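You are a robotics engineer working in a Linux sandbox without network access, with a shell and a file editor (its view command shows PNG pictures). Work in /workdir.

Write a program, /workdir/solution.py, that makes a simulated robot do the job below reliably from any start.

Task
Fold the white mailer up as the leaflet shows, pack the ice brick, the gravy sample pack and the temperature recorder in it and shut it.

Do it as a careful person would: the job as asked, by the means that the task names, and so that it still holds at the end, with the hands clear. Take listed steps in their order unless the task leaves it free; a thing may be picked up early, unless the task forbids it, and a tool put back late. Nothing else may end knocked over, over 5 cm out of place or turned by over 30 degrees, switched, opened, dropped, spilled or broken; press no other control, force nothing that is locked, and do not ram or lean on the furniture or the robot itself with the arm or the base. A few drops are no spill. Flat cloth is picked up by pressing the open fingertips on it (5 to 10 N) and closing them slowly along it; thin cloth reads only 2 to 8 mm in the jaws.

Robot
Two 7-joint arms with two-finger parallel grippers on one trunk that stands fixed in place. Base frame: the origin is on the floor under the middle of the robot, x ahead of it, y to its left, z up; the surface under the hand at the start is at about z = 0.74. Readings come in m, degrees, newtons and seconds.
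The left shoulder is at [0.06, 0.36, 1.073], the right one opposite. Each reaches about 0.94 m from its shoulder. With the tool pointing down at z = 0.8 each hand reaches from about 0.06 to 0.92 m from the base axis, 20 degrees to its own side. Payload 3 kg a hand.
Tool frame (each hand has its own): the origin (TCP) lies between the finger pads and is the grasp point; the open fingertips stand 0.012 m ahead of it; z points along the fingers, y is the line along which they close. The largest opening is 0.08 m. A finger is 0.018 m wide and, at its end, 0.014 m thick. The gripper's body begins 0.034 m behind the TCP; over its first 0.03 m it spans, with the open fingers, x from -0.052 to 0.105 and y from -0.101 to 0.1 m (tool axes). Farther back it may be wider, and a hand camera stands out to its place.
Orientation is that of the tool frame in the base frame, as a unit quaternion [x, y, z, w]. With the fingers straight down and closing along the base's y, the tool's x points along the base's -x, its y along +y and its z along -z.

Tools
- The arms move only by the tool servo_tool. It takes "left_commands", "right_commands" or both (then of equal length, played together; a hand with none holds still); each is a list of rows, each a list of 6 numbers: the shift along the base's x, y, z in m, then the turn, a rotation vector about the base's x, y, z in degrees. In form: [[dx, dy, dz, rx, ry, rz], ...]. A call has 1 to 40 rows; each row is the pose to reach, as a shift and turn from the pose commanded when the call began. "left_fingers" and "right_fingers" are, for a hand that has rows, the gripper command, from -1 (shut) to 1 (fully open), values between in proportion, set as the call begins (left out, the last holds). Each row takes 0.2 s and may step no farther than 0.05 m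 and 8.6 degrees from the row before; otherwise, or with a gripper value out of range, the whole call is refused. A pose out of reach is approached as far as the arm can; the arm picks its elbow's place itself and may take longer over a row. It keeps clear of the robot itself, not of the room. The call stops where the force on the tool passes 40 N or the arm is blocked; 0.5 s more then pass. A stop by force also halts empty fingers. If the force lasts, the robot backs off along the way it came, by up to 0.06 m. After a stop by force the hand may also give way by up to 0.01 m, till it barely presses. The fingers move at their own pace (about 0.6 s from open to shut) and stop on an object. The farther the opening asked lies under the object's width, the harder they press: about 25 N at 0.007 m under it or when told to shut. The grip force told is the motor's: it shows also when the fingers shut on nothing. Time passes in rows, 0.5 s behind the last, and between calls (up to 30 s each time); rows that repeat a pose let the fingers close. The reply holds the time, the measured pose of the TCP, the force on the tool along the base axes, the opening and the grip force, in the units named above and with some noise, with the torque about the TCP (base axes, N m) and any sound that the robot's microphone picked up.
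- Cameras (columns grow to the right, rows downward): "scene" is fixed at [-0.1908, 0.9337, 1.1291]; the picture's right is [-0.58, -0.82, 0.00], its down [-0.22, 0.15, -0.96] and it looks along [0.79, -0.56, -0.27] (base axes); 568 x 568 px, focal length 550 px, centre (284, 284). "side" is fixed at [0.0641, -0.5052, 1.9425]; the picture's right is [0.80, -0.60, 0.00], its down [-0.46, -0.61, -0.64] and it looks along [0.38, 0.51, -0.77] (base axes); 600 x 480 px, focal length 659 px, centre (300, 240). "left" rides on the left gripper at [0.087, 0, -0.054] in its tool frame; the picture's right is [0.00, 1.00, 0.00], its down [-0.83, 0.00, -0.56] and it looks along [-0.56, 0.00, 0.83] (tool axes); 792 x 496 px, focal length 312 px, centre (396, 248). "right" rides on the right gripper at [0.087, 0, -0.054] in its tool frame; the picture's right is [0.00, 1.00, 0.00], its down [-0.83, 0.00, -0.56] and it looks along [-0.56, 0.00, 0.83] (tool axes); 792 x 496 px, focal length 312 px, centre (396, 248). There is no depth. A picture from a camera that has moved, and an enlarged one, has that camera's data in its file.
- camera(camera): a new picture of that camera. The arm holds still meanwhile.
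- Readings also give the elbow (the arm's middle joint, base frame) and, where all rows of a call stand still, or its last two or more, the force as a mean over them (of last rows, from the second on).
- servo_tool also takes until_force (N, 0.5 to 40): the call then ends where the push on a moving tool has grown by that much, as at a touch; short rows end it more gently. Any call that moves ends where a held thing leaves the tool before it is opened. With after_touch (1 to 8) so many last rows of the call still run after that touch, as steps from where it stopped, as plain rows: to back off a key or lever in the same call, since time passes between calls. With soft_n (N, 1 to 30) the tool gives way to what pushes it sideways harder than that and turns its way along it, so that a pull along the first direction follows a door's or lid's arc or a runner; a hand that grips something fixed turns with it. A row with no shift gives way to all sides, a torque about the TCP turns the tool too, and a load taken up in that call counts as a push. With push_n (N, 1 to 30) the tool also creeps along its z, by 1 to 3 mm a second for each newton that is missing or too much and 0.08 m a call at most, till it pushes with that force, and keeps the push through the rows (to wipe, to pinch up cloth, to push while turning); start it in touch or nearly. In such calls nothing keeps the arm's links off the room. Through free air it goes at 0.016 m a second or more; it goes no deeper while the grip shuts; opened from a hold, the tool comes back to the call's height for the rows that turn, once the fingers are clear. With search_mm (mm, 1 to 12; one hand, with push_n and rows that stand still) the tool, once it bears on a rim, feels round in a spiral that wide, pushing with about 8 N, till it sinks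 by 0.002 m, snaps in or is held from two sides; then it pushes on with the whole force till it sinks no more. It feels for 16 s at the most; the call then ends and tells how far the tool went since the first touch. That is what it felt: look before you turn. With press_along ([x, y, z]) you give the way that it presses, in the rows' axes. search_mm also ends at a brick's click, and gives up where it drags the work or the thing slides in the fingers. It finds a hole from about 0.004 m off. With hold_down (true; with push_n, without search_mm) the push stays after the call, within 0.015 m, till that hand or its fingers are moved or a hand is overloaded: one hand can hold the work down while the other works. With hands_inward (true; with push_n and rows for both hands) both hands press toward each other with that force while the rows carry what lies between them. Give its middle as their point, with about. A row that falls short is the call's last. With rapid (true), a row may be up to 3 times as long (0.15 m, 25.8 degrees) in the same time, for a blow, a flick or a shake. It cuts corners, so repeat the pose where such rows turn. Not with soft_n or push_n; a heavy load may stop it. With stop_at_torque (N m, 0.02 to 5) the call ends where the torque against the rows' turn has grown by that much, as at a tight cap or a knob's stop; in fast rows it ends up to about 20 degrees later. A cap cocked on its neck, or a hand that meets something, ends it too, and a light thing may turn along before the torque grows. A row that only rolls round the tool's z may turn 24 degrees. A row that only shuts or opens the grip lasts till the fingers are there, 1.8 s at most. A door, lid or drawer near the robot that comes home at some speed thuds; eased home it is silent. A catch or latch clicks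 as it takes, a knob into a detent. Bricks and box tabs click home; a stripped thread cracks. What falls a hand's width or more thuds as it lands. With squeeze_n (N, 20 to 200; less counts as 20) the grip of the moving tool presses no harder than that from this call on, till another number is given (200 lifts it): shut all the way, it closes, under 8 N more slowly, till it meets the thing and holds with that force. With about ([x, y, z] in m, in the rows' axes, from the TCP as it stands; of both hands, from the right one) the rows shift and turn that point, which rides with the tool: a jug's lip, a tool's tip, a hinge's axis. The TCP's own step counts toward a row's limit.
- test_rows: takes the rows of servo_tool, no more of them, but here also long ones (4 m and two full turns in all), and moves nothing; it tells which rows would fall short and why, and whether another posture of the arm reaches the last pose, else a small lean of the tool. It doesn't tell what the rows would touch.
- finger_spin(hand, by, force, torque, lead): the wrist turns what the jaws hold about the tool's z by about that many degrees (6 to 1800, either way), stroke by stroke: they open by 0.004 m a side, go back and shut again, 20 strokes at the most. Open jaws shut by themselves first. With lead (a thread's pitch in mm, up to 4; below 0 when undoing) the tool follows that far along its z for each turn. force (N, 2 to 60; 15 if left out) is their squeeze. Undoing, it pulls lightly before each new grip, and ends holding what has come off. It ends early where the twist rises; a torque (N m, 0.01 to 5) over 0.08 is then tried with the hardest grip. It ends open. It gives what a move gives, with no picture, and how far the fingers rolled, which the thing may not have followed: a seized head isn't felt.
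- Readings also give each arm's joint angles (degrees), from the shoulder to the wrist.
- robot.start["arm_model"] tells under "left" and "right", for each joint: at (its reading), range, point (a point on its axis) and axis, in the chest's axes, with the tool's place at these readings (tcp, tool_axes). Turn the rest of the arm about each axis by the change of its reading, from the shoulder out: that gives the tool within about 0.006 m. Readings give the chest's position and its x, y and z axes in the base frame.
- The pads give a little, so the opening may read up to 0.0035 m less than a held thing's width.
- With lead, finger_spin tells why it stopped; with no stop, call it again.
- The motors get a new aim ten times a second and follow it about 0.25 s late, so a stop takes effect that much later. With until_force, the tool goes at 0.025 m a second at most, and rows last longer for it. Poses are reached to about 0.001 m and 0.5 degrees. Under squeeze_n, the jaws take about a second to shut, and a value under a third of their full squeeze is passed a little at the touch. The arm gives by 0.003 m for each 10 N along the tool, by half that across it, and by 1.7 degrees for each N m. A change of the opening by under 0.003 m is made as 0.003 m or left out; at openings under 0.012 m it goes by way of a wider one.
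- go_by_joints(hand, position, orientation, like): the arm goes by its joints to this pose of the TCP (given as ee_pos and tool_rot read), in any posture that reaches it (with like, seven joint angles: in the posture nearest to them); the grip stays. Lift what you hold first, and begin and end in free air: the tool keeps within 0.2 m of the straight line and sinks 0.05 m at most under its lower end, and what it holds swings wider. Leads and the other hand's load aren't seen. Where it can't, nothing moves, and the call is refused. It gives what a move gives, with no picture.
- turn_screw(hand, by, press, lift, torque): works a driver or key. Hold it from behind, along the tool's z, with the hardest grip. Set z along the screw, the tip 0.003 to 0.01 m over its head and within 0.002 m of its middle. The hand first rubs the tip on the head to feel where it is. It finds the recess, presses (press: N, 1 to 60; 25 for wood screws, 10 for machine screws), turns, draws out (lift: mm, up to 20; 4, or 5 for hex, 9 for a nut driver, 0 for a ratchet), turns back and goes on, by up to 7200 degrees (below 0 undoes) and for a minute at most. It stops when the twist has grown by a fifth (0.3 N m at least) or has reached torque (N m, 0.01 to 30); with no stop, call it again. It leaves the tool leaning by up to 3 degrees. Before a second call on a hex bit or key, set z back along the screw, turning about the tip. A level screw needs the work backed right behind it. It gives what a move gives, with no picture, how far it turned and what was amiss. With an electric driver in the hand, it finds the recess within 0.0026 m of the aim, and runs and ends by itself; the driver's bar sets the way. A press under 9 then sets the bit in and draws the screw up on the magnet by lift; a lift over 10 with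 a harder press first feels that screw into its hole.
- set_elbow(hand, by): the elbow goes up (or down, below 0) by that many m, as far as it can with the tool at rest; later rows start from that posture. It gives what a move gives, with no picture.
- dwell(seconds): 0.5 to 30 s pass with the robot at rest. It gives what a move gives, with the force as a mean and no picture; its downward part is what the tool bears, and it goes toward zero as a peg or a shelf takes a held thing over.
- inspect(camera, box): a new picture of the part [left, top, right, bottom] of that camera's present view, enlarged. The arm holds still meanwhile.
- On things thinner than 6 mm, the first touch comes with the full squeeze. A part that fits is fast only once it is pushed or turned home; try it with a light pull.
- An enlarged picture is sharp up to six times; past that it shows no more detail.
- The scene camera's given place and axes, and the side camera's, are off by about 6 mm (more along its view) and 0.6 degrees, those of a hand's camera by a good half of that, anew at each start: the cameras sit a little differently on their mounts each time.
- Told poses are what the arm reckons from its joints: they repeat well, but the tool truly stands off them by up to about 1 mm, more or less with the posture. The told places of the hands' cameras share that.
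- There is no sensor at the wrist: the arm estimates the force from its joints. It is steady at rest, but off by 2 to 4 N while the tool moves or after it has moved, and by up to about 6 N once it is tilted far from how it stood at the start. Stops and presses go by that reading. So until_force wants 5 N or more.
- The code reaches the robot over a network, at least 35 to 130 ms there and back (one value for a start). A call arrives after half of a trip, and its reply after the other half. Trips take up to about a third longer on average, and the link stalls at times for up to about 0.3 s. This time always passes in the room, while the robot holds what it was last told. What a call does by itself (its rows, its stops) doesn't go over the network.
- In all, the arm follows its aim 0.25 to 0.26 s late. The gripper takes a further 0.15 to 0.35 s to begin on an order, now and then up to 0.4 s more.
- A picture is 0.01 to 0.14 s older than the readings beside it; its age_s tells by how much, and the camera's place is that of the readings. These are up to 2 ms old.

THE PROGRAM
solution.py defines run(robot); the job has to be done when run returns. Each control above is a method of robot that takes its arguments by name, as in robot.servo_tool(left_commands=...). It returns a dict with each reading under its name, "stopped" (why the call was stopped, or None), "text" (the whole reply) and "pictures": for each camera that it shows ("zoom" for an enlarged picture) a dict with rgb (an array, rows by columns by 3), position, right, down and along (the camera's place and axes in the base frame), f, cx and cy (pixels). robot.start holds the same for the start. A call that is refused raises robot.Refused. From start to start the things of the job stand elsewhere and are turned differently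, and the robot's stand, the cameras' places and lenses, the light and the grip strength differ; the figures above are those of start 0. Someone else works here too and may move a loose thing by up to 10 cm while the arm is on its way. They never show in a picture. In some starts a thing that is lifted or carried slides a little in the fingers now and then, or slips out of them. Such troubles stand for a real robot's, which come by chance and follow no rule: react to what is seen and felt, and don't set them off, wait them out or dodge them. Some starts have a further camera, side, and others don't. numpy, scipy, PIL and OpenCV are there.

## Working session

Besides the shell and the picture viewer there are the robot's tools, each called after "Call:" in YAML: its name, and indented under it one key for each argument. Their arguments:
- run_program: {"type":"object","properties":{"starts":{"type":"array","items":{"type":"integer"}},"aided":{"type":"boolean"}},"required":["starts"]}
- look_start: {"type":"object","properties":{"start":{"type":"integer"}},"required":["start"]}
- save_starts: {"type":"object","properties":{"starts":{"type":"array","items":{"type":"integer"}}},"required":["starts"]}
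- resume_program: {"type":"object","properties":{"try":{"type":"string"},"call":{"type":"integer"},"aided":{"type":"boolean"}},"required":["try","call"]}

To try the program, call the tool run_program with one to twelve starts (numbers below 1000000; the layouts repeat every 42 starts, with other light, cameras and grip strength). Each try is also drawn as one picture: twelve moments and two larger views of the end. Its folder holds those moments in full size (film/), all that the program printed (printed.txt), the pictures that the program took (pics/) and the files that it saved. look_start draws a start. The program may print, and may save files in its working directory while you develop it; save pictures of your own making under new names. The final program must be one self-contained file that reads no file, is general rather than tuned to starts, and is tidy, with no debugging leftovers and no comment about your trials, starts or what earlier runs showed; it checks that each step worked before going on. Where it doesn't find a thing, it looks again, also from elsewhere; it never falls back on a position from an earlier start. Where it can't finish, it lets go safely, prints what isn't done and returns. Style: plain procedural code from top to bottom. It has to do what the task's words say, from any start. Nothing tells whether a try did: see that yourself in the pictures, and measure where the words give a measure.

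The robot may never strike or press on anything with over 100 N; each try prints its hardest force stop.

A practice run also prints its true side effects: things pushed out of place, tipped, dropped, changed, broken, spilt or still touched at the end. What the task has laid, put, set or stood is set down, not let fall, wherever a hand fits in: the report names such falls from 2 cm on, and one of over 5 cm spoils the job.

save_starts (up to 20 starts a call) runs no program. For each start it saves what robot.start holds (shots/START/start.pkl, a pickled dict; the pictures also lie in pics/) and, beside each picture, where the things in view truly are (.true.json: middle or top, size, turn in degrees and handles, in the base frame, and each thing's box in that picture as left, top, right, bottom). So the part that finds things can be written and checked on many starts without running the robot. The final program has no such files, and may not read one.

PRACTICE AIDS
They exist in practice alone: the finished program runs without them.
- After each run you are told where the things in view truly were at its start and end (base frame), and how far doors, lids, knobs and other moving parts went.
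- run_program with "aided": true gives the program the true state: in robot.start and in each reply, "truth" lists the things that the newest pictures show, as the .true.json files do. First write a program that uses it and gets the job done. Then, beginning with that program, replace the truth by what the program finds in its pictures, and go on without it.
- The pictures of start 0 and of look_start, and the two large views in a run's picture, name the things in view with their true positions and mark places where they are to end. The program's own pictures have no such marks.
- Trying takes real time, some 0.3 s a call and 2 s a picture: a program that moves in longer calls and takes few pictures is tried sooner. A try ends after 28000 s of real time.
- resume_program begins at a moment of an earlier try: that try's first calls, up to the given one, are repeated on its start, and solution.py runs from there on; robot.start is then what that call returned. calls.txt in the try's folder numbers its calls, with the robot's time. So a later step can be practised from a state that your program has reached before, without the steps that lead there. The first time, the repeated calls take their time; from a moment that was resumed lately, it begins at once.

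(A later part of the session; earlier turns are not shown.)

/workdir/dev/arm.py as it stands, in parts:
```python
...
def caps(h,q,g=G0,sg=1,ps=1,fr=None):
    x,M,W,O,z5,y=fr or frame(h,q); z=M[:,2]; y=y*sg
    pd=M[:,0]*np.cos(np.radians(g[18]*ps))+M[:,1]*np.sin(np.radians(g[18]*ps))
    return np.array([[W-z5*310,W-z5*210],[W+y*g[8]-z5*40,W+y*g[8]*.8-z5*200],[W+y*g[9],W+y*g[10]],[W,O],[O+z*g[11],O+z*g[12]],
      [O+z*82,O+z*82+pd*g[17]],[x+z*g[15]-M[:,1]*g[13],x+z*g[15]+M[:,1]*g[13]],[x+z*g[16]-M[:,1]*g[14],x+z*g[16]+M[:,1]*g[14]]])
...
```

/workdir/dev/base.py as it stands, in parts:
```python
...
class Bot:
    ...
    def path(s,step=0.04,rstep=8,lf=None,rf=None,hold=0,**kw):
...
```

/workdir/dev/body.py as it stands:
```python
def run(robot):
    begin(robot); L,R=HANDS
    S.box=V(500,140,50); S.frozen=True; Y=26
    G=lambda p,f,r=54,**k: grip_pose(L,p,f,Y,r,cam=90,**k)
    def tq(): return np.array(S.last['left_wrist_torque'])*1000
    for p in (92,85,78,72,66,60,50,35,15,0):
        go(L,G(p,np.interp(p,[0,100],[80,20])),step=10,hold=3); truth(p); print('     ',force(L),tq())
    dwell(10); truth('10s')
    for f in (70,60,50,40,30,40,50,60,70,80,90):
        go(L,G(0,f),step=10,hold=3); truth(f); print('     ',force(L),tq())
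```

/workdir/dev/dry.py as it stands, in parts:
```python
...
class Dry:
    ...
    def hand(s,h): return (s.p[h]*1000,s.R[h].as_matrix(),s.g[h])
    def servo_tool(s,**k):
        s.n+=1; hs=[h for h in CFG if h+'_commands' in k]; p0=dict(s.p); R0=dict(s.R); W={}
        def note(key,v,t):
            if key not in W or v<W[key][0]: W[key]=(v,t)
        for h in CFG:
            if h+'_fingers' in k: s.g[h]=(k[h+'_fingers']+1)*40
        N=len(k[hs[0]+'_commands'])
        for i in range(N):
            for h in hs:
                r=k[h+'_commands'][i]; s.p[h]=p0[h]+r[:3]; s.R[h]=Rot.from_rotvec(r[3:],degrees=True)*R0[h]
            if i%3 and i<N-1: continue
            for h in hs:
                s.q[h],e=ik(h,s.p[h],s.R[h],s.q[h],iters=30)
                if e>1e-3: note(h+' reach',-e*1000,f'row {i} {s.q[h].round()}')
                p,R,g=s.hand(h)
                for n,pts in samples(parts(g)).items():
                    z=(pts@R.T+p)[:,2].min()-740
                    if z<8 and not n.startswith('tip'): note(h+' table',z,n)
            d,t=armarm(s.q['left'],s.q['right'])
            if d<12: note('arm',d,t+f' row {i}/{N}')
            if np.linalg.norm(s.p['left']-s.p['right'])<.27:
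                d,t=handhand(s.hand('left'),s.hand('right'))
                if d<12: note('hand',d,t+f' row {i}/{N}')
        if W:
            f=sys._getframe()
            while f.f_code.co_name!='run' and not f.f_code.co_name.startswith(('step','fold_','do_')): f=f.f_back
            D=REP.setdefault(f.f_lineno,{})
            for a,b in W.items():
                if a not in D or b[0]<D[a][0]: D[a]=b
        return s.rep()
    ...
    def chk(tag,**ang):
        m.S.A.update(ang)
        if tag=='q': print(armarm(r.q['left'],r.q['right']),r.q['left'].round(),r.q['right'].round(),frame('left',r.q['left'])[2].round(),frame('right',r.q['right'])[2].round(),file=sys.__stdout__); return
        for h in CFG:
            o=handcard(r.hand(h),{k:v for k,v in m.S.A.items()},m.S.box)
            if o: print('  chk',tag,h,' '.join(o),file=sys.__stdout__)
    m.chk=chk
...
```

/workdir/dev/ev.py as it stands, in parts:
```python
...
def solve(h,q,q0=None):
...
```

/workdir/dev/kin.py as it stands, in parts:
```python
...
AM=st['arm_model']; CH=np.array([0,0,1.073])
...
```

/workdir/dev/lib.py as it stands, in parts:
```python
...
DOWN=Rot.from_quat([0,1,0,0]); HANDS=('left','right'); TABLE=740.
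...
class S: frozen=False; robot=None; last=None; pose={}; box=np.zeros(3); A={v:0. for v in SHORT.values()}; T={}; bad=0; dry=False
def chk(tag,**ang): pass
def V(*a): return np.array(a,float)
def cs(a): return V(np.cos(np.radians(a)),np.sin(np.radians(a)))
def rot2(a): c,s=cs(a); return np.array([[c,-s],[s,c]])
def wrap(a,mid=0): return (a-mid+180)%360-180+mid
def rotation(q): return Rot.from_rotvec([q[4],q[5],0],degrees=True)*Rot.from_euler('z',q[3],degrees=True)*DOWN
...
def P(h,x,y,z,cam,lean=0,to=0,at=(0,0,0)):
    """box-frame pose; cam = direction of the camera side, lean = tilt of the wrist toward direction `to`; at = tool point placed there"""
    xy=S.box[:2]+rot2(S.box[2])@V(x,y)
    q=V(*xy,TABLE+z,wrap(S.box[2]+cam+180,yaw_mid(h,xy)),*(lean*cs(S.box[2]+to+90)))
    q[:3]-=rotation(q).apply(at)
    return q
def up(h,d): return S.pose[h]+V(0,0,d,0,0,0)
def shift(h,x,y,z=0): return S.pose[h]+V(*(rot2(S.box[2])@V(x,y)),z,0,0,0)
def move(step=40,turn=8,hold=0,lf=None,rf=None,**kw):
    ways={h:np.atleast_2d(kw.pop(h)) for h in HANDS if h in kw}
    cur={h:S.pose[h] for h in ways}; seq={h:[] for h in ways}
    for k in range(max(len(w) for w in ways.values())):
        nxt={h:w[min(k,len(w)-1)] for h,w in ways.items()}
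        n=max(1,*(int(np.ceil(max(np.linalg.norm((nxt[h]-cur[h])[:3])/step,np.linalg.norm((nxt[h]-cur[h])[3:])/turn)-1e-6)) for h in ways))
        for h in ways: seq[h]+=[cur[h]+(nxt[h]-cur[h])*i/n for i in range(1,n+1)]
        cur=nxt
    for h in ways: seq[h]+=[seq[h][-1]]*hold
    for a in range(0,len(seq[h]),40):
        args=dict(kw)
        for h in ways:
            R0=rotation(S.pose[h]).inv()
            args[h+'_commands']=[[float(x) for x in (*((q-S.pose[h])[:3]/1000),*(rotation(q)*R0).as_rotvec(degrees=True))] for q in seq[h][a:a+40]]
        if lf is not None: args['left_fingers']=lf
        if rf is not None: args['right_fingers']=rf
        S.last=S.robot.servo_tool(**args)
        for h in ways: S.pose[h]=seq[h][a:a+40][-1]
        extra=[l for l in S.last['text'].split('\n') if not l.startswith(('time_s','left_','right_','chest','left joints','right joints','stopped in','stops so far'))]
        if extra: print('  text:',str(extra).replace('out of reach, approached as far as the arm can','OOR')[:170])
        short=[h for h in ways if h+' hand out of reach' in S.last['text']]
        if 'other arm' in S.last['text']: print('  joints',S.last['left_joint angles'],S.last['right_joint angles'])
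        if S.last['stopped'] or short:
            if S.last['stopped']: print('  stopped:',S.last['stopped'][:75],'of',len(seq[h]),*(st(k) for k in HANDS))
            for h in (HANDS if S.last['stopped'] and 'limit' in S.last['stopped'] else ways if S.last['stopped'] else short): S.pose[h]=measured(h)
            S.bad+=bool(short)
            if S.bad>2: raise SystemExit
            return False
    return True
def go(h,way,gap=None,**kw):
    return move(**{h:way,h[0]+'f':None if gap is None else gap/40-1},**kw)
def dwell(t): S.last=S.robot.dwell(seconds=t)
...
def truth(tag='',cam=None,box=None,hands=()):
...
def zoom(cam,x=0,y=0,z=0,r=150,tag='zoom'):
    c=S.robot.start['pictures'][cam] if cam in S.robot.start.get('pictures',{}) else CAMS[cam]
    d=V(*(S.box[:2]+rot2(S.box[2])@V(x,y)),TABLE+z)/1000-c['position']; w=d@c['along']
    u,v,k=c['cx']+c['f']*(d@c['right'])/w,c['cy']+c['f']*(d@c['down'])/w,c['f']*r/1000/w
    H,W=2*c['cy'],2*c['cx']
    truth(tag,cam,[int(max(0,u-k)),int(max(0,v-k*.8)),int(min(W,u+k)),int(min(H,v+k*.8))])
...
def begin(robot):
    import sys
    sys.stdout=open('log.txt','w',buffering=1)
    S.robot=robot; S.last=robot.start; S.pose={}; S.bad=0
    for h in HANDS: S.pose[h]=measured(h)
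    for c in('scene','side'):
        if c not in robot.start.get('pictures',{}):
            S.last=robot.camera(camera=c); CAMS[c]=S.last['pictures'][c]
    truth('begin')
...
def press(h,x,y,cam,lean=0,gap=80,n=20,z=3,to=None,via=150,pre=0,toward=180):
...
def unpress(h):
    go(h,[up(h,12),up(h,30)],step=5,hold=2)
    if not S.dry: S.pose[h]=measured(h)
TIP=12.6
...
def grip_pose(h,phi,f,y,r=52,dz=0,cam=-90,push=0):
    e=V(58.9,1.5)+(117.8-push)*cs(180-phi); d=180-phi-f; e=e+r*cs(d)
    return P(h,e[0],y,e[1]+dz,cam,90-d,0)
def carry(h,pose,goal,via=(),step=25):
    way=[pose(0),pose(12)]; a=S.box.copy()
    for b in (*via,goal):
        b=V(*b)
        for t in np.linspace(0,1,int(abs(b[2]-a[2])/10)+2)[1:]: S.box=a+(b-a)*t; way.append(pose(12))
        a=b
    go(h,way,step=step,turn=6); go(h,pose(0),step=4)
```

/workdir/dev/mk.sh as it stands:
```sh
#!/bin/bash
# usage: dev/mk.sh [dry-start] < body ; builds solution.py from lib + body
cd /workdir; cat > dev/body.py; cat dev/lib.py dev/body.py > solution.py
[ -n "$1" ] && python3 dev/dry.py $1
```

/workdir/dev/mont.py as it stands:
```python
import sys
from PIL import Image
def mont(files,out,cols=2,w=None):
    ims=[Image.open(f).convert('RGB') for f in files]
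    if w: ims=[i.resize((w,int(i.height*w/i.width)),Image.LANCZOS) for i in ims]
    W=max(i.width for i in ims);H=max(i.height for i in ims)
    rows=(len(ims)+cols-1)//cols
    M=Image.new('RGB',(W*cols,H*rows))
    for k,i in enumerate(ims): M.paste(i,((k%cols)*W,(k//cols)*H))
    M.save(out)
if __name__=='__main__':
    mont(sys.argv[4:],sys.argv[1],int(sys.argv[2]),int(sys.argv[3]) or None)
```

```bash
cd /workdir
cat > /tmp/s3.py <<'EOF'
import sys; sys.path.insert(0,'/workdir/dev')
from ev import *
from arm import frame,caps
from dry import G as GG,CFG
def low(h,j):
    c=caps(h,j,GG,*CFG[h]); return round((c[:6,:,2].min(1)-GG[:6]).min()-740)
for lean in (65,75):
 for th in (0,20,40):
  for x,y in ((480,60),(480,140),(540,60),(540,140),(600,100)):
    S.box=V(x,y,th); j=None; o=[]
    for X,Y in ((75,-160),(15,-70),(-75,-160),(0,-260)):
        q=P('right',X,Y,46,90,lean,-90,at=(0,0,12.6)); 
        q[3]=wrap(th+90+180,-20)
        j,m,k=solve('right',q,j); o.append(f'{m:.0f}j{k+1}')
    print(lean,th,x,y,' '.join(o),'low',low('right',j),j.round())
EOF
python3 /tmp/s3.py
```

```text
65 0 480 60 51j4 47j4 28j4 37j4 low 51 [-11.  30.  11. 137.  80.  61.  16.]
65 0 480 140 56j4 55j4 33j4 38j4 low 51 [ -9.  31.  19. 136.  89.  54.  16.]
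65 0 540 60 56j2 57j4 37j4 47j4 low 51 [-14.  35.  14. 127.  76.  60.  22.]
65 0 540 140 53j2 52j2 42j4 48j4 low 51 [-10.  37.  21. 126.  83.  53.  22.]
65 0 600 100 48j2 49j2 48j4 58j2 low 51 [-13.  41.  18. 116.  74.  57.  29.]
65 20 480 60 50j2 57j2 45j4 56j2 low 51 [ -5.  43.   6. 110.  58.  74.  29.]
65 20 480 140 47j2 53j2 49j4 55j2 low 51 [ -0.  44.  10. 109.  63.  68.  31.]
65 20 540 60 42j2 51j2 56j4 49j2 low 51 [-6. 50.  8. 96. 55. 77. 35.]
65 20 540 140 38j2 46j2 57j2 48j2 low 51 [-2. 51. 11. 95. 58. 71. 38.]
65 20 600 100 25j4 41j2 52j2 40j2 low 51 [-5. 59. 12. 79. 52. 77. 44.]
65 40 480 60 30j4 48j2 54j2 35j4 low 51 [ 2. 63.  5. 70. 45. 94. 39.]
65 40 480 140 18j4 43j2 51j2 31j4 low 51 [ 6. 66.  8. 66. 46. 90. 44.]
65 40 540 60 -62j4 29j2 36j2 -52j4 low 51 [ -8.  91.  45.  28.   7. 104.  59.]
65 40 540 140 -82j4 18j2 25j2 -64j4 low 57 [-4. 93. 53. 28.  1. 98. 64.]
65 40 600 100 -133j4 -54j4 -86j4 -107j4 low 60 [ -0.  84.  20.  33.  32. 100.  55.]
75 0 480 60 53j4 48j4 29j4 40j4 low 26 [-16.  35.  11. 134.  79.  70.  12.]
75 0 480 140 54j2 53j2 34j4 40j4 low 26 [-14.  37.  21. 134.  87.  63.  12.]
75 0 540 60 51j2 53j2 38j4 50j4 low 26 [-19.  40.  15. 124.  75.  68.  19.]
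75 0 540 140 48j2 48j2 43j4 50j4 low 26 [-16.  42.  23. 124.  82.  61.  19.]
75 0 600 100 43j2 45j2 50j4 52j2 low 26 [-18.  47.  21. 113.  74.  64.  26.]
75 20 480 60 45j2 52j2 49j4 51j2 low 26 [ -9.  48.   8. 105.  59.  82.  27.]
75 20 480 140 42j2 48j2 51j4 50j2 low 26 [ -5.  49.  13. 105.  64.  76.  29.]
75 20 540 60 36j2 46j2 54j2 43j2 low 26 [-10.  56.  10.  91.  57.  84.  34.]
75 20 540 140 33j2 41j2 52j2 42j2 low 26 [-6. 57. 14. 91. 60. 78. 36.]
75 20 600 100 17j4 35j2 47j2 33j2 low 26 [-9. 66. 15. 73. 54. 84. 43.]
75 40 480 60 21j4 42j2 48j2 25j4 low 26 [ -1.  71.   8.  60.  47. 103.  41.]
75 40 480 140 5j4 37j2 45j2 22j4 low 26 [ 3. 74. 12. 57. 48. 98. 46.]
75 40 540 60 -77j4 24j2 31j2 -70j4 low 39 [-10.  96.  53.  25.   6. 109.  61.]
75 40 540 140 -95j4 -77j4 -114j4 -76j4 low 33 [  6.  94.   8.  19.  53. 109.  58.]
75 40 600 100 -159j4 -54j4 19j2 -122j4 low 54 [ -5.  96.  52.  21.   8. 106.  63.]
```

```bash
cd /workdir; cat >> dev/lib.py <<'EOF'
HINGE={'F':('',(-58.9,0),(0,1)),'B':('',(58.9,0),(0,-1)),'lid':('B',(127.9,0),(0,-1)),'tuck':('lid',(242.7,0),(0,-1))}
for s_,k_ in(('L',1),('R',-1)):
    for n_,p_,y_ in(('o','',98.3),('t',s_+'o',167.3),('i',s_+'t',173.8),('Be','B',95),('Fe','F',95),('w','lid',87)): HINGE[s_+n_]=(p_,(0,y_*k_),(k_,0))
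def panel(name,A):
    if not name: return np.eye(3),V(0,0,1.5)
    par,p,a=HINGE[name]; R,t=panel(par,A); Q=Rot.from_rotvec(V(*a,0)*A.get(name,0),degrees=True).as_matrix(); p=V(*p,0)
    return R@Q,t+R@(p-Q@p)
def B3(v): return V(*(rot2(S.box[2])@v[:2]),v[2])
def aim(yaw,lean,to): return V(0,0,0,S.box[2]+yaw,*(lean*cs(S.box[2]+to+90)))
def touch(q,name,x,y,A,ys=(-14,14),off=0):
    """pose q moved so that the fingertip (spanning ys) touches the outside of the panel at its flat point x,y"""
    R,t=panel(name,A); n=B3(-R[:,2]); p=V(*S.box[:2],TABLE)+B3(R@V(x,y,0)+t)
    c=rotation(q).apply([[a,b,TIP] for a in(-9,9) for b in ys]); q=q.copy()
    q[:3]=p-c.mean(0)+n*(1.5+off-((c-c.mean(0))@n).min()); return q
def place(q,x,y,z,at):
    q=q.copy(); q[:3]=V(*S.box[:2],TABLE)+B3(V(x,y,z))-rotation(q).apply(at); return q
def rolled(q,a,y):
    """pose q turned by a about the box's line Y=y on the table"""
    Q=Rot.from_rotvec(B3(V(a,0,0)),degrees=True); o=V(*S.box[:2],TABLE)+B3(V(0,y,0)); return as_pose(o+Q.apply(q[:3]-o),Q*rotation(q),q[3])
def as_pose(p,R,near):
    R=R*DOWN.inv(); u=R.apply([0,0,1]); ax=np.cross([0,0,1],u); n=np.linalg.norm(ax); t=ax/max(n,1e-9)*np.degrees(np.arctan2(n,u[2]))
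    return V(*p,wrap((Rot.from_rotvec(t,degrees=True).inv()*R).as_rotvec(degrees=True)[2],near),t[0],t[1])
def fold_ear(h,wall,top=135,wait=6,lean=75):
    k=1 if h=='left' else -1; name='LR'[k<0]+wall+'e'; x=102 if wall=='B' else -102; q=aim(90*k,lean,90*k)
    T=lambda a,off=0,e=38: touch(q,name,x,k*(95+e),{**S.A,name:a},off=off)
    out=V(*B3(V(0,k*60,10)),0,0,0)
    go(h,[T(0,14)+out,T(0,14)],gap=0,step=25); chk('pre'+name)
    for a0,a in((0,45),(45,90),(90,top)):
        go(h,[T(b) for b in np.linspace(a0,a,5)],step=10,hold=1); chk(name,**{name:a})
    dwell(wait); zoom('side',0,0,40,160,name); 
    go(h,[T(b) for b in np.linspace(top,70,5)]+[T(70)+out*1.6],step=15); S.A[name]=80
EOF
dev/mk.sh 3 <<'EOF'
def run(robot):
    begin(robot); L,R=HANDS
    S.box=V(500,140,50); S.frozen=True
    G=lambda Y,f,r=54,**k: grip_pose(L,0,f,Y,r,cam=90,**k)
    if S.dry: S.A.update(F=88,B=72); go(R,V(480,-400,TABLE+300,90,0,0)); go(L,G(26,88),gap=0)
    go(L,G(26,88,dz=.7),gap=12,hold=3); go(L,G(70,88,dz=.7),step=12); go(L,S.pose[L],gap=0,hold=4)
    carry(L,lambda z:G(70,88,dz=z*.6+.7),(530,110,0)); zoom('side',0,0,40,160)
    q=place(aim(-90,75,-90),60,-230,60,(0,0,TIP))
    go(R,[V(520,-300,TABLE+250,0,30,0),q+V(0,0,100,0,0,0),q],gap=0)
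    fold_ear(R,'B'); fold_ear(R,'F'); zoom('side',0,0,40,160); truth('end','scene')
EOF
```

```text
  chk preRBe left tip1/F:-1 fin1/F:2 tip-1/F:-2 fin-1/F:2
  chk RBe left tip1/F:-1 fin1/F:2 tip-1/F:-2 fin-1/F:2
  chk RBe right tip-1/RBe:1
  chk RBe left tip1/F:-1 fin1/F:2 tip-1/F:-2 fin-1/F:2
  chk RBe right tip1/RBe:1 tip-1/RBe:1 body/RFe:-4
  chk RBe left tip1/F:-1 fin1/F:2 tip-1/F:-2 fin-1/F:2
  chk RBe right tip1/RBe:1 body/RFe:-3 body2/RFe:-0 body/Rw:-3 body2/Rw:0
  chk preRFe left tip1/F:-1 fin1/F:2 tip-1/F:-2 fin-1/F:2
  chk RFe left tip1/F:-1 fin1/F:2 tip-1/F:-2 fin-1/F:2
  chk RFe right tip1/RFe:1
  chk RFe left tip1/F:-1 fin1/F:2 tip-1/F:-2 fin-1/F:2
  chk RFe right tip1/RFe:1 tip-1/RFe:1
  chk RFe left tip1/F:-1 fin1/F:2 tip-1/F:-2 fin-1/F:2
  chk RFe right tip-1/RFe:2
!! go(h,[T(0,14)+out,T(0,14)],gap=0,step=25); chk('pr {'right table': (-3, 'aux')}
!! go(h,[T(b) for b in np.linspace(a0,a,5)],step=10,h {'right table': (-1, 'aux')}
dry done 18 calls
```

```bash
cd /workdir; python3 - <<'EOF'
s=open('dev/lib.py').read()
i=s.index('def fold_ear')
s=s[:i]+'''def fold_ear(h,wall,top=135,wait=6,lean=74):
    k=1 if h=='left' else -1; name='LR'[k<0]+wall+'e'; sx=1 if wall=='B' else -1; q=aim(90*k,lean,90*k)
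    def T(a,off=0):
        e=np.interp(a,[0,90,135],[38,36,31]); A={**S.A,name:a}
        a,b=(touch(q,name,sx*x,k*(95+e),A,off=off) for x in(90,110)); z=TABLE+47+TIP*np.cos(np.radians(lean))
        return a+(b-a)*(z-a[2])/(b[2]-a[2])
    out=V(*B3(V(0,k*50,5)),0,0,0)
    go(h,[T(0,14)+out,T(0,14)],gap=0,step=25); chk('pre'+name)
    go(h,[T(b) for b in np.linspace(0,top,13)],step=10,hold=1); chk(name,**{name:top})
    dwell(wait); zoom('side',0,0,40,160,name); 
    go(h,[T(b) for b in np.linspace(top,70,5)]+[T(70)+out*1.8],step=15); S.A[name]=80
'''
open('dev/lib.py','w').write(s)
s=open('dev/dry.py').read()
s=s.replace("""            if o: print('  chk'""","""            o=[x for x in o if not (x.startswith(('tip','fin')) and '/F:' in x and r.g[h]<1)]
            if o: print('  chk'""")
open('dev/dry.py','w').write(s)
EOF
sed -i "s/fold_ear(R,'B'); fold_ear(R,'F')/fold_ear(R,'F'); fold_ear(R,'B')/; s/-90),60,-230,60/-90),-70,-230,60/" dev/body.py; cp dev/body.py /tmp/b.py; dev/mk.sh 3 < /tmp/b.py
```

```text
  chk RFe right body/RBe:-0 tip-1/RFe:2
  chk RBe right tip1/RBe:1 body/Rw:2
dry done 14 calls
```

Call:
resume_program:
  try: "047_start3"
  call: 66
  aided: true

```text
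start 3: the program ran to its end; ended at 213 s after 21 calls; force stops 0; side effects: sample box front is still touched; picture: runs/049_start3/film.png
truly, at the start (base frame, m): white mailer middle [0.541, 0.143, 0.741], turned -26.0 degrees; ice brick middle [0.419, -0.265, 0.748], turned 35.0 degrees; white mailer inside top [0.543, 0.146, 0.743], turned -26.0 degrees; gravy sample pack middle [0.68, -0.27, 0.748], turned -150.0 degrees; temperature recorder middle [0.562, -0.197, 0.748], turned 64.0 degrees; white mailer right back ear middle [0.691, 0.173, 0.741], turned to 0.0 degrees (shut 90.0, open 0.0); white mailer back wall middle [0.582, 0.227, 0.741], turned to -0.0 degrees (shut 90.0, open 0.0); white mailer right lid wing middle [0.723, 0.261, 0.741], turned to 0.0 degrees (shut 90.0, open 0.0); white mailer right outer wall middle [0.661, 0.085, 0.741], turned to -0.0 degrees (shut 90.0, open 0.0); white mailer lid middle [0.622, 0.31, 0.741], turned to -0.0 degrees (shut 90.0, open 0.0); white mailer right wall top middle [0.695, 0.069, 0.741], turned to 0.0 degrees (shut 90.0, open 0.0); white mailer right inner wall middle [0.729, 0.052, 0.741], turned to 0.0 degrees (shut 90.0, open 0.0); white mailer right front ear middle [0.61, 0.007, 0.741], turned to -0.0 degrees (shut 90.0, open 0.0); white mailer left back ear middle [0.472, 0.279, 0.741], turned to 0.0 degrees (shut 90.0, open 0.0); white mailer front wall middle [0.501, 0.059, 0.741], turned to 0.0 degrees (shut 90.0, open 0.0); white mailer tuck flap middle [0.66, 0.389, 0.741], turned to -0.0 degrees (shut 90.0, open 0.0)
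truly, at the end (base frame, m): white mailer middle [0.531, 0.153, 0.743], turned -90.0 degrees; ice brick middle [0.419, -0.265, 0.748], turned 35.0 degrees; white mailer inside top [0.535, 0.153, 0.744], turned -90.0 degrees; gravy sample pack middle [0.68, -0.27, 0.748], turned -150.0 degrees; temperature recorder middle [0.562, -0.197, 0.748], turned 64.0 degrees; white mailer front wall middle [0.47, 0.153, 0.779], turned to 85.7 degrees (shut 90.0, open 0.0); white mailer right inner wall middle [0.532, -0.055, 0.743], turned to -0.0 degrees (shut 90.0, open 0.0); white mailer left front ear middle [0.469, 0.274, 0.778], turned to 0.0 degrees (shut 90.0, open 0.0); white mailer right wall top middle [0.532, -0.017, 0.743], turned to -0.0 degrees (shut 90.0, open 0.0); white mailer left outer wall middle [0.53, 0.286, 0.743], turned to 0.2 degrees (shut 90.0, open 0.0); white mailer back wall middle [0.603, 0.154, 0.773], turned to 68.1 degrees (shut 90.0, open 0.0); white mailer right outer wall middle [0.532, 0.02, 0.743], turned to 0.0 degrees (shut 90.0, open 0.0); white mailer right back ear middle [0.603, 0.033, 0.772], turned to 0.2 degrees (shut 90.0, open 0.0); white mailer right front ear middle [0.471, 0.032, 0.778], turned to 0.0 degrees (shut 90.0, open 0.0); white mailer left wall top middle [0.529, 0.324, 0.743], turned to -0.0 degrees (shut 90.0, open 0.0); white mailer left back ear middle [0.602, 0.275, 0.772], turned to 0.0 degrees (shut 90.0, open 0.0)
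truly, parts that move: white mailer right back ear turns from 90 (shut) to 0 (open) degrees: 0 at the start, 0 to 0.2 on the way, 0.2 at the end; white mailer back wall turns from 90 (shut) to 0 (open) degrees: -0 at the start, -0 to 99.9 on the way, 68.1 at the end; white mailer right lid wing turns from 90 (shut) to 0 (open) degrees: 0 at the start, 0 to 0.3 on the way, 0.3 at the end; white mailer right outer wall turns from 90 (shut) to 0 (open) degrees: -0 at the start, -0.7 to 0.4 on the way, 0 at the end; white mailer lid turns from 90 (shut) to 0 (open) degrees: -0 at the start, -0.1 to 0.1 on the way, -0.1 at the end; white mailer right wall top turns from 90 (shut) to 0 (open) degrees: 0 at the start, 0 to 0 on the way, -0 at the end; white mailer right inner wall turns from 90 (shut) to 0 (open) degrees: 0 at the start, 0 to 0 on the way, -0 at the end; white mailer right front ear turns from 90 (shut) to 0 (open) degrees: -0 at the start, -0 to -0 on the way, 0 at the end
```

```bash
cd /workdir; cat $(ls -d runs/*|tail -1)/log.txt; cat > dev/last.sh <<'EOF'
#!/bin/bash
# montage of the zoom pictures of the last run -> pics/a.png ; usage: last.sh cols width [count]
cd /workdir; d=$(ls -d runs/*|tail -1); python3 dev/mont.py pics/a.png $1 $2 $(ls $d/pics/*_zoom.png | tail -${3:-6})
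EOF
chmod +x dev/last.sh; dev/last.sh 2 500 4
```

```text
[begin]  M(501,140,2) th50 tilt0 F=87 B=68
[zoom]  d(0,43,3) th0 tilt2 F=86 B=68
[RFe]  d(1,43,3) th0 tilt1 F=86 B=68
[RBe]  d(1,43,3) th0 tilt1 F=86 B=68
[zoom]  d(1,43,3) th0 tilt1 F=86 B=68
[end]  d(1,43,3) th0 tilt1 F=86 B=68
```

```bash
cd /workdir; cat >> dev/lib.py <<'EOF'
AWAY={'left':V(480,400,TABLE+300,-90,0,0),'right':V(480,-400,TABLE+300,90,0,0)}
def Gp(h,p,f,r=54,**k):
    s=1 if h=='left' else -1; return grip_pose(h,p,f,70*s,r,cam=90*s,**k)
def fold_back_wall():
    L,R=HANDS; G=lambda *a,**k: Gp(L,*a,**k)
    carry(L,lambda z:G(0,75,dz=z+.7),(480,180,-55)); S.frozen=True
    press(R,225,0,-50,lean=22,n=26,gap=80,pre=2)
    PH=[0,15,30,45,60,75,90,100]; FF=[102,97,85,70,55,38,23,15]
    H=lambda p: G(p,np.interp(p,PH,FF),push=np.interp(p,[0,15,45,90],[0,1.5,2,1.5]))
    go(L,[G(0,x,dz=.7) for x in np.linspace(75,102,6)]+[H(x) for x in np.linspace(0,100,21)],step=10,turn=5,hold=2); truth('flip1',hands=[L,R])
    dwell(6)
    go(L,[H(x) for x in np.linspace(95,65,7)],step=15,hold=2)
    unpress(R); go(R,[shift(R,80,-60,40),AWAY[R]])
    carry(L,lambda z:G(62,55,dz=z*.6+.7),(500,140,45))
    PH=[62,70,80,90,100,115,130,140]; FF=[55,75,75,65,55,40,25,17]
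    H=lambda p: G(p,np.interp(p,PH,FF),dz=-np.interp(p,[62,80,120,140],[0,2,2,1.5]))
    go(L,[H(x) for x in np.linspace(62,130,16)],step=10,turn=5,hold=2); truth(130,hands=[L])
    for p in (135,140,143): go(L,H(p),step=4,hold=2); truth(p,hands=[L])
    dwell(25); truth('held',hands=[L])
    go(L,[G(x,np.interp(x,[0,100,140],[85,40,17]),dz=.7) for x in np.r_[135:9:-5,6,3,1.5,0]],step=15,hold=2); truth('down',hands=[L])
EOF
dev/mk.sh 3 <<'EOF'
def run(robot):
    begin(robot); L,R=HANDS
    a=62 if S.dry else S.A['F']; G=lambda *a,**k: Gp(L,*a,**k)
    go(R,up(R,60),gap=80); go(R,AWAY[R])
    q=G(0,a,100); go(L,[up(L,100),q+V(0,0,30,0,0,0),q],gap=50); go(L,G(0,a),step=8); go(L,S.pose[L],gap=0,hold=5); truth('pinch',hands=[L])
    go(L,[G(0,x) for x in np.linspace(a,75,3)])
    fold_back_wall()
    if S.dry: S.A.update(F=88,B=72)
    carry(L,lambda z:G(0,89,dz=z*.6+.7),(530,110,0)); zoom('side',0,0,40,160)
    q=place(aim(-90,75,-90),-70,-230,60,(0,0,TIP))
    go(R,[V(520,-300,TABLE+250,0,30,0),q+V(0,0,100,0,0,0),q],gap=0)
    fold_ear(R,'F'); fold_ear(R,'B'); zoom('side',0,0,40,160); truth('end','scene')
EOF
```

```text
  chk RFe right body/RBe:-0 tip-1/RFe:2
  chk RBe right tip1/RBe:1 body/Rw:2
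!! for p in (135,140,143): go(L,H(p),step=4,hold=2);  {'left table': (6, 'body')}
dry done 33 calls
```

Call:
resume_program:
  try: "045_start3"
  call: 18
  aided: true

```text
start 3: the program ran to its end; ended at 98 s after 20 calls; force stops 0; side effects: sample box front is still touched; picture: runs/050_start3/film.png
truly, at the start (base frame, m): white mailer middle [0.541, 0.143, 0.741], turned -26.0 degrees; ice brick middle [0.419, -0.265, 0.748], turned 35.0 degrees; white mailer inside top [0.543, 0.146, 0.743], turned -26.0 degrees; gravy sample pack middle [0.68, -0.27, 0.748], turned -150.0 degrees; temperature recorder middle [0.562, -0.197, 0.748], turned 64.0 degrees; white mailer right back ear middle [0.691, 0.173, 0.741], turned to 0.0 degrees (shut 90.0, open 0.0); white mailer back wall middle [0.582, 0.227, 0.741], turned to -0.0 degrees (shut 90.0, open 0.0); white mailer right lid wing middle [0.723, 0.261, 0.741], turned to 0.0 degrees (shut 90.0, open 0.0); white mailer right outer wall middle [0.661, 0.085, 0.741], turned to -0.0 degrees (shut 90.0, open 0.0); white mailer lid middle [0.622, 0.31, 0.741], turned to -0.0 degrees (shut 90.0, open 0.0); white mailer right wall top middle [0.695, 0.069, 0.741], turned to 0.0 degrees (shut 90.0, open 0.0); white mailer right inner wall middle [0.729, 0.052, 0.741], turned to 0.0 degrees (shut 90.0, open 0.0); white mailer right front ear middle [0.61, 0.007, 0.741], turned to -0.0 degrees (shut 90.0, open 0.0); white mailer left back ear middle [0.472, 0.279, 0.741], turned to 0.0 degrees (shut 90.0, open 0.0); white mailer front wall middle [0.501, 0.059, 0.741], turned to 0.0 degrees (shut 90.0, open 0.0); white mailer tuck flap middle [0.66, 0.389, 0.741], turned to -0.0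 degrees (shut 90.0, open 0.0)
truly, at the end (base frame, m): white mailer middle [0.478, 0.177, 0.742], turned -145.0 degrees; ice brick middle [0.419, -0.265, 0.748], turned 35.0 degrees; white mailer inside top [0.481, 0.174, 0.744], turned -145.0 degrees; gravy sample pack middle [0.68, -0.27, 0.748], turned -150.0 degrees; temperature recorder middle [0.562, -0.197, 0.748], turned 64.0 degrees; white mailer left front ear middle [0.544, 0.296, 0.776], turned to 0.0 degrees (shut 90.0, open 0.0); white mailer front wall middle [0.444, 0.227, 0.777], turned to 87.8 degrees (shut 90.0, open 0.0); white mailer left outer wall middle [0.588, 0.253, 0.743], turned to 0.1 degrees (shut 90.0, open 0.0); white mailer left wall top middle [0.619, 0.275, 0.743], turned to -0.0 degrees (shut 90.0, open 0.0); white mailer left inner wall middle [0.649, 0.296, 0.743], turned to -0.0 degrees (shut 90.0, open 0.0); white mailer left back ear middle [0.631, 0.171, 0.742], turned to 0.1 degrees (shut 90.0, open 0.0); white mailer back wall middle [0.532, 0.1, 0.742], turned to 0.3 degrees (shut 90.0, open 0.0); white mailer right front ear middle [0.344, 0.157, 0.775], turned to 0.0 degrees (shut 90.0, open 0.0); white mailer right outer wall middle [0.369, 0.101, 0.742], turned to 0.2 degrees (shut 90.0, open 0.0); white mailer right back ear middle [0.431, 0.032, 0.742], turned to 0.2 degrees (shut 90.0, open 0.0); white mailer right wall top middle [0.338, 0.08, 0.742], turned to -0.0 degrees (shut 90.0, open 0.0)
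truly, parts that move: white mailer right back ear turns from 90 (shut) to 0 (open) degrees: 0 at the start, 0 to 0.2 on the way, 0.2 at the end; white mailer back wall turns from 90 (shut) to 0 (open) degrees: -0 at the start, -0 to 2.2 on the way, 0.3 at the end; white mailer right lid wing turns from 90 (shut) to 0 (open) degrees: 0 at the start, 0 to 0.1 on the way, 0.1 at the end; white mailer right outer wall turns from 90 (shut) to 0 (open) degrees: -0 at the start, -0 to 0.2 on the way, 0.2 at the end; white mailer lid turns from 90 (shut) to 0 (open) degrees: -0 at the start, -0 to -0 on the way, 0 at the end; white mailer right wall top turns from 90 (shut) to 0 (open) degrees: 0 at the start, 0 to 0 on the way, -0 at the end; white mailer right inner wall turns from 90 (shut) to 0 (open) degrees: 0 at the start, 0 to 0 on the way, 0 at the end; white mailer right front ear turns from 90 (shut) to 0 (open) degrees: -0 at the start, -0 to -0 on the way, 0 at the end
```

```bash
cd /workdir; cat $(ls -d runs/*|tail -1)/log.txt; dev/last.sh 2 500 4
```

```text
[begin]  M(538,141,1) th64 tilt0 F=62
[pinch]  M(538,141,2) th64 tilt0 F=63 l box[-83.9  70.   49.4] e[0.1 0.2 0.1] F[ 2.6 -2.2  1.5] g2.5
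  text: ['left hand OOR: row 7 (row 7: joint 5, 6 at its end (1 is at the shoulder); short by 0.003 m and 3.0 degrees)']
[flip1]  d(-0,-2,2) th-55 tilt0 F=88 l box[-61.3  68.5  56. ] e[0. 0. 0.] F[-1.6  2.4  0.3] g2.5 r box[222.9   3.   17.7] e[-0.3 -0.2  0. ] F[ 0.5  2.  26.3] g79.8
  text: ['left hand OOR: row 1 (row 1: joint 5, 6 at its end (1 is at the shoulder); short by 0.013 m and 2.0 degrees)']
  text: ['left hand OOR: row 1 (row 1: joint 5, 6 at its end (1 is at the shoulder); short by 0.021 m and 5.0 degrees)']ls: cannot access 'runs/050_start3/pics/*_zoom.png': No such file or directory
Traceback (most recent call last):
  File "/workdir/dev/mont.py", line 12, in <module>
    mont(sys.argv[4:],sys.argv[1],int(sys.argv[2]),int(sys.argv[3]) or None)
    ~~~~^^^^^^^^^^^^^^^^^^^^^^^^^^^^^^^^^^^^^^^^^^^^^^^^^^^^^^^^^^^^^^^^^^^^
  File "/workdir/dev/mont.py", line 6, in mont
    W=max(i.width for i in ims);H=max(i.height for i in ims)
ValueError: max() iterable argument is empty
```

View /workdir/pics/a.png

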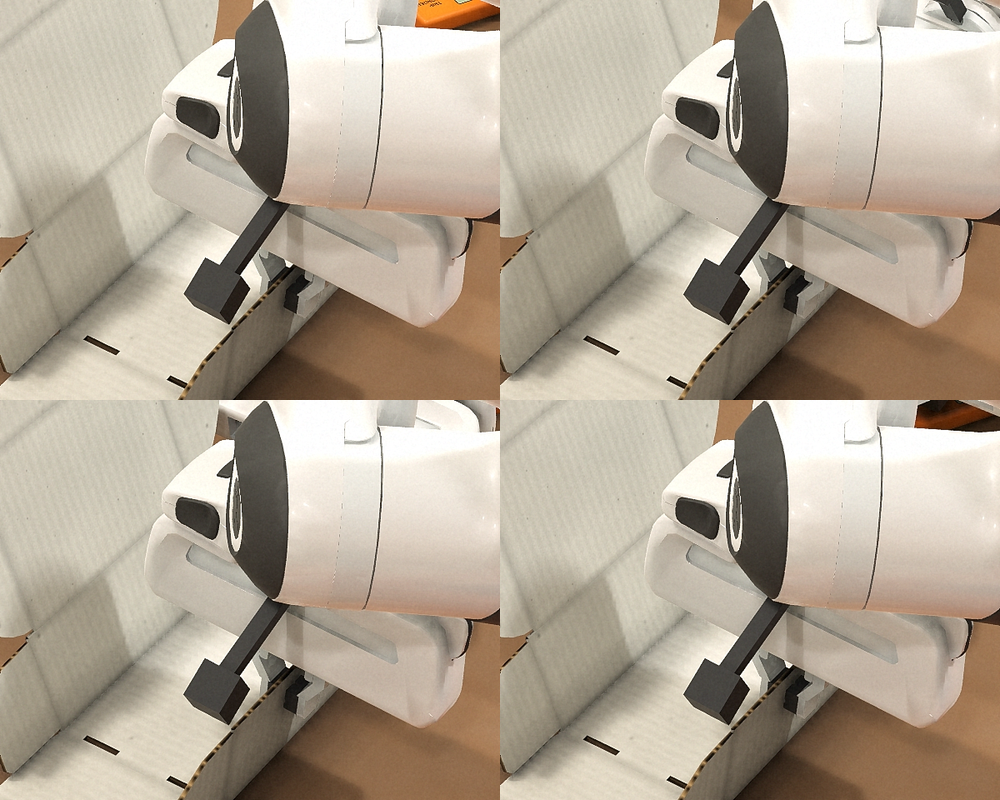

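```bash
cd /workdir; python3 - <<'EOF'
s=open('dev/lib.py').read()
s=s.replace("""        for h in ways: S.pose[h]=seq[h][a:a+40][-1]
""","""        for h in ways: S.pose[h]=seq[h][a:a+40][-1]
        for h in ways: print(h,*S.pose[h].round(1),'|',*np.round(S.last[h+'_joint angles'],1),file=S.jf)
""")
s=s.replace("""    sys.stdout=open('log.txt','w',buffering=1)""","""    sys.stdout=open('log.txt','w',buffering=1); S.jf=open('joints.txt','w',buffering=1)""")
s=s.replace("""if 'other arm' in S.last['text']: print""","""if short: print""")
s=s.replace("carry(L,lambda z:G(0,75,dz=z+.7),(480,180,-55))","carry(L,lambda z:G(0,88,dz=z*.6+.7),(520,160,-50))").replace("np.linspace(75,102,6)","np.linspace(88,102,4)")
s=s.replace("FF=[55,75,75,65,55,40,25,17]","FF=[55,75,75,65,55,36,18,9]").replace("[85,40,17]","[85,40,9]")
open('dev/lib.py','w').write(s)
s=open('dev/dry.py').read()
s=s.replace("""                p,R,g=s.hand(h)
""","""                if abs(s.q[h][5])<20: note(h+' j6',abs(s.q[h][5]),f'row {i} {s.q[h].round()}')
                p,R,g=s.hand(h)
""")
open('dev/dry.py','w').write(s)
EOF
sed -i 's/np.linspace(a,75,3)/np.linspace(a,88,4)/' dev/body.py; cp dev/body.py /tmp/b.py; dev/mk.sh 3 < /tmp/b.py; cp /tmp/joints.txt /tmp/joints_dry.txt; python3 -c "
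import sys; sys.path.insert(0,'dev')
from kin import AM; print(AM['left']['range'],AM['right']['range'])"
```

```text
  chk RFe right body/RBe:-0 tip-1/RFe:2
  chk RBe right tip1/RBe:1 body/Rw:2
!! go(L,[G(0,x) for x in np.linspace(a,88,4)]) {'left j6': (20, 'row 6 [  8.  21.  20. 143. -27.  20.  27.]')}
!! carry(L,lambda z:G(0,88,dz=z*.6+.7),(520,160,-50)) {'left j6': (16, 'row 12 [-14.  17.  29. 150. -35.  16. -31.]')}
!! go(L,[G(x,np.interp(x,[0,100,140],[85,40,9]),dz=.7 {'left j6': (15, 'row 30 [  8.  15.  19. 152. -39.  15.  19.]')}
!! carry(L,lambda z:G(0,89,dz=z*.6+.7),(530,110,0));  {'left j6': (15, 'row 0 [  2.  16.  24. 152. -30.  15.   9.]')}
dry done 33 calls
[[-164.0, 164.0], [-99.0, 99.0], [-164.0, 164.0], [6.0, 174.0], [-164.0, 164.0], [-33.0, 179.0], [-209.0, 119.0]] [[-164.0, 164.0], [-99.0, 99.0], [-164.0, 164.0], [6.0, 174.0], [-164.0, 164.0], [-33.0, 179.0], [-209.0, 119.0]]
```

Call:
resume_program:
  try: "045_start3"
  call: 18
  aided: true

```text
start 3: the program ran to its end; ended at 198 s after 44 calls; force stops 0; side effects: sample box front is still touched; picture: runs/051_start3/film.png
truly, at the start (base frame, m): white mailer middle [0.541, 0.143, 0.741], turned -26.0 degrees; ice brick middle [0.419, -0.265, 0.748], turned 35.0 degrees; white mailer inside top [0.543, 0.146, 0.743], turned -26.0 degrees; gravy sample pack middle [0.68, -0.27, 0.748], turned -150.0 degrees; temperature recorder middle [0.562, -0.197, 0.748], turned 64.0 degrees; white mailer right back ear middle [0.691, 0.173, 0.741], turned to 0.0 degrees (shut 90.0, open 0.0); white mailer back wall middle [0.582, 0.227, 0.741], turned to -0.0 degrees (shut 90.0, open 0.0); white mailer right lid wing middle [0.723, 0.261, 0.741], turned to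 0.0 degrees (shut 90.0, open 0.0); white mailer right outer wall middle [0.661, 0.085, 0.741], turned to -0.0 degrees (shut 90.0, open 0.0); white mailer lid middle [0.622, 0.31, 0.741], turned to -0.0 degrees (shut 90.0, open 0.0); white mailer right wall top middle [0.695, 0.069, 0.741], turned to 0.0 degrees (shut 90.0, open 0.0); white mailer right inner wall middle [0.729, 0.052, 0.741], turned to 0.0 degrees (shut 90.0, open 0.0); white mailer right front ear middle [0.61, 0.007, 0.741], turned to -0.0 degrees (shut 90.0, open 0.0); white mailer left back ear middle [0.472, 0.279, 0.741], turned to 0.0 degrees (shut 90.0, open 0.0); white mailer front wall middle [0.501, 0.059, 0.741], turned to 0.0 degrees (shut 90.0, open 0.0); white mailer tuck flap middle [0.66, 0.389, 0.741], turned to -0.0 degrees (shut 90.0, open 0.0)
truly, at the end (base frame, m): white mailer middle [0.531, 0.11, 0.742], turned -90.0 degrees; ice brick middle [0.419, -0.265, 0.748], turned 35.0 degrees; white mailer inside top [0.535, 0.11, 0.743], turned -90.0 degrees; gravy sample pack middle [0.68, -0.27, 0.748], turned -150.0 degrees; temperature recorder middle [0.562, -0.197, 0.748], turned 64.0 degrees; white mailer left front ear middle [0.47, 0.231, 0.775], turned to 0.0 degrees (shut 90.0, open 0.0); white mailer right inner wall middle [0.533, -0.098, 0.743], turned to 0.6 degrees (shut 90.0, open 0.0); white mailer front wall middle [0.471, 0.109, 0.777], turned to 87.5 degrees (shut 90.0, open 0.0); white mailer right wall top middle [0.532, -0.061, 0.742], turned to 1.1 degrees (shut 90.0, open 0.0); white mailer left outer wall middle [0.53, 0.243, 0.742], turned to 0.6 degrees (shut 90.0, open 0.0); white mailer right outer wall middle [0.532, -0.023, 0.742], turned to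 0.0 degrees (shut 90.0, open 0.0); white mailer right back ear middle [0.575, 0.007, 0.78], turned to 72.7 degrees (shut 90.0, open 0.0); white mailer left wall top middle [0.53, 0.28, 0.743], turned to -0.0 degrees (shut 90.0, open 0.0); white mailer right lid wing middle [0.618, -0.002, 0.865], turned to 10.9 degrees (shut 90.0, open 0.0); white mailer right front ear middle [0.498, 0.009, 0.776], turned to 77.4 degrees (shut 90.0, open 0.0); white mailer left back ear middle [0.598, 0.231, 0.774], turned to 0.2 degrees (shut 90.0, open 0.0)
truly, parts that move: white mailer right back ear turns from 90 (shut) to 0 (open) degrees: 0 at the start, 0 to 125.8 on the way, 72.7 at the end; white mailer back wall turns from 90 (shut) to 0 (open) degrees: -0 at the start, -0 to 138.5 on the way, 75.8 at the end; white mailer right lid wing turns from 90 (shut) to 0 (open) degrees: 0 at the start, 0 to 10.9 on the way, 10.9 at the end; white mailer right outer wall turns from 90 (shut) to 0 (open) degrees: -0 at the start, -0.1 to 0.1 on the way, 0 at the end; white mailer lid turns from 90 (shut) to 0 (open) degrees: -0 at the start, -0 to 4.3 on the way, -0 at the end; white mailer right wall top turns from 90 (shut) to 0 (open) degrees: 0 at the start, 0 to 1.1 on the way, 1.1 at the end; white mailer right inner wall turns from 90 (shut) to 0 (open) degrees: 0 at the start, 0 to 0.6 on the way, 0.6 at the end; white mailer right front ear turns from 90 (shut) to 0 (open) degrees: -0 at the start, -0 to 132.4 on the way, 77.4 at the end
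```

```bash
cd /workdir; d=$(ls -d runs/*|tail -1); cat $d/log.txt; dev/last.sh 2 500 4; paste <(cut -d'|' -f1 $d/joints.txt|cut -c1-1) <(cut -d'|' -f2 $d/joints.txt) <(cut -d'|' -f2 /tmp/joints_dry.txt) | awk 'NR%2==0{printf "%s",$1; for(i=2;i<=NF;i++) printf " %d%s",$i,(i==8?" |":""); print ""}'
```

```text
[begin]  M(538,141,1) th64 tilt0 F=62
[pinch]  M(538,142,2) th64 tilt0 F=62 l box[-84.4  70.1  49.9] e[-0.2  0.8  0.6] F[ 3.  -2.3  1.5] g2.3
[flip1]  d(68,-1,60) th-50 tilt98 F=18 B=98 l box[101.   69.5 167.3] e[-1.   0.4  2.3] F[ 0.9 -1.   4.5] g2.5 r box[223.4   3.1  17.7] e[ 0.   0.  -0.1] F[ 0.8 -1.  26.3] g80.0
[130]  d(98,0,48) th45 tilt129 F=20 B=129 l box[181.5  70.6 121. ] e[0.3 1.2 2.4] F[ 1.  -1.2  7.1] g2.5
[135]  d(100,0,44) th45 tilt135 F=15 B=134 l box[188.9  70.4 113.5] e[0.2 0.7 2.1] F[ 0.9 -2.1  4.6] g2.5
[140]  d(104,-1,42) th45 tilt140 F=12 lid=2 Lo=-2 B=138 l box[196.2  70.5 106.8] e[0.2 0.9 3.3] F[-1.3 -2.2  8.9] g2.5
[143]  d(105,-1,43) th45 tilt143 F=13 lid=4 Lo=-3 B=138 l box[202.2  70.5 101. ] e[0.7 1.4 4.8] F[-0.3  0.5 12.4] g3.0
[held]  d(105,-1,43) th45 tilt143 F=13 lid=4 Lo=-3 B=138 l box[202.   70.4 100.8] e[0.7 1.2 4.6] F[-0.3  0.1 11.6] g3.0
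[down]  d(1,-1,3) th45 tilt1 F=84 B=66 l box[-63.7  70.5  56.9] e[-0.4  0.3  0.9] F[ 0.1 -0.6  0.5] g2.5
[zoom]  d(0,-1,2) th0 tilt1 F=88 B=66
[RFe]  d(1,-1,2) th0 tilt1 RFe=132 F=88 B=67
[RBe]  d(3,1,2) th1 tilt0 RBe=126 F=87 RFe=77 Rw=11 B=76
[zoom]  d(1,0,2) th0 tilt0 F=88 RBe=73 Rw=11 RFe=77
[end]  d(1,0,2) th0 tilt0 F=88 RBe=73 Rw=11 RFe=77
r -45 -25 38 143 18 57 -110 | 5 -20 -10 144 -4 55 -91
l 60 23 -19 136 -35 34 48 | 29 23 10 134 -50 41 57
l 32 18 -1 144 -6 17 12 | 7 20 20 142 -27 19 26
l -13 23 22 139 -22 18 -111 | -32 29 39 137 -43 24 -96
r -2 56 33 97 -20 21 -47 | 21 49 8 97 29 22 -79
r -3 57 33 97 -20 21 -47 | 21 49 8 97 29 22 -79
l 8 39 21 85 -22 82 -103 | -4 44 39 85 -34 85 -97
r -3 54 33 99 -19 22 -47 | 22 45 7 99 29 24 -78
l -4 5 17 138 26 53 -51 | -30 7 43 138 22 52 -48
l -16 41 10 96 25 92 -61 | -34 45 31 97 13 87 -52
l -17 45 10 91 25 94 -61 | -33 49 30 93 12 89 -53
l 25 13 3 153 -27 12 10 | 7 15 18 151 -39 15 18
l 1 18 17 146 -23 16 -48 | -13 21 31 144 -36 19 -39
r -35 56 54 134 88 31 4 | 14 33 7 136 107 66 9
r -39 50 49 131 73 40 18 | 8 34 1 130 95 71 15
r -21 62 50 110 73 33 25 | 16 45 6 110 101 62 24
```

View /workdir/pics/a.png

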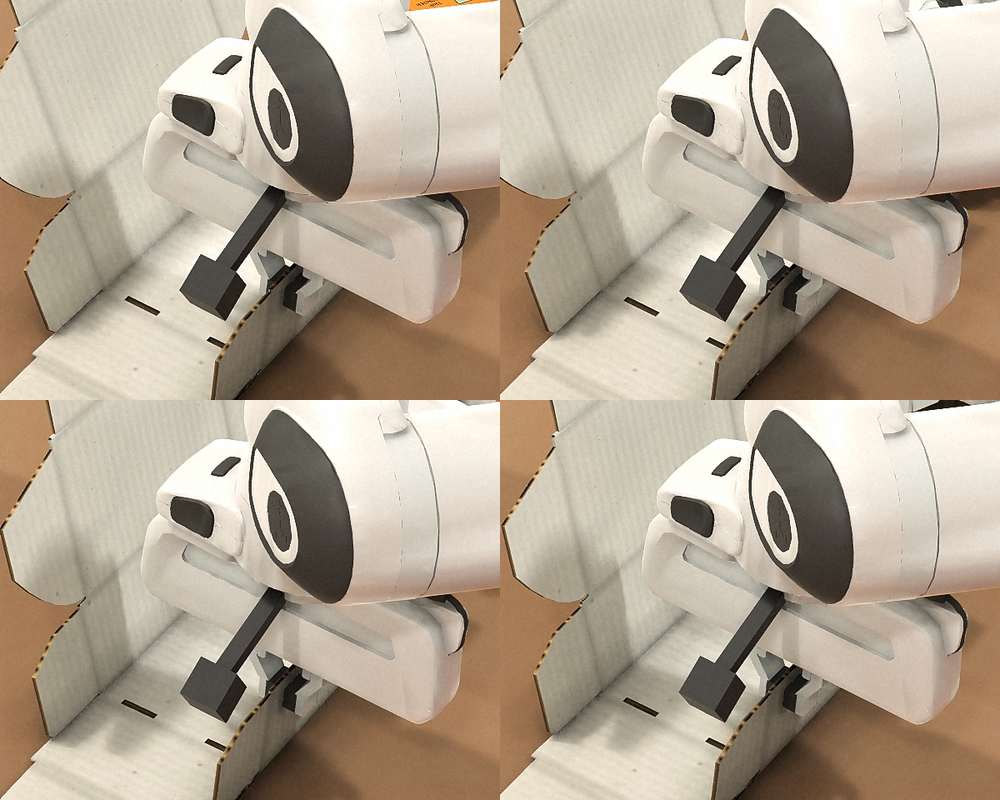

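```bash
cd /workdir; cat runs/051_start3/calls.txt | tail -n +40 | tr '\n' ';' | sed 's/servo_tool/s/g'; ls runs/051_start3/film
```

```text
40 113.3 s s;41 118.9 s s;42 120.4 s s;43 122.0 s s;44 123.6 s s;45 149.1 s dwell;46 156.3 s s;47 159.2 s s;48 160.2 s s;49 160.2 s inspect;50 166.4 s s;51 168.2 s s;52 171.7 s s;53 178.3 s dwell;54 178.3 s inspect;55 181.5 s s;56 183.8 s s;57 188.4 s s;58 194.9 s dwell;59 195.0 s inspect;60 198.0 s s;61 198.0 s inspect;62 198.1 s camera;00_48s.png
01_59s.png
02_65s.png
03_78s.png
04_91s.png
05_99s.png
06_113s.png
07_120s.png
08_159s.png
09_178s.png
10_188s.png
11_198s.png
```

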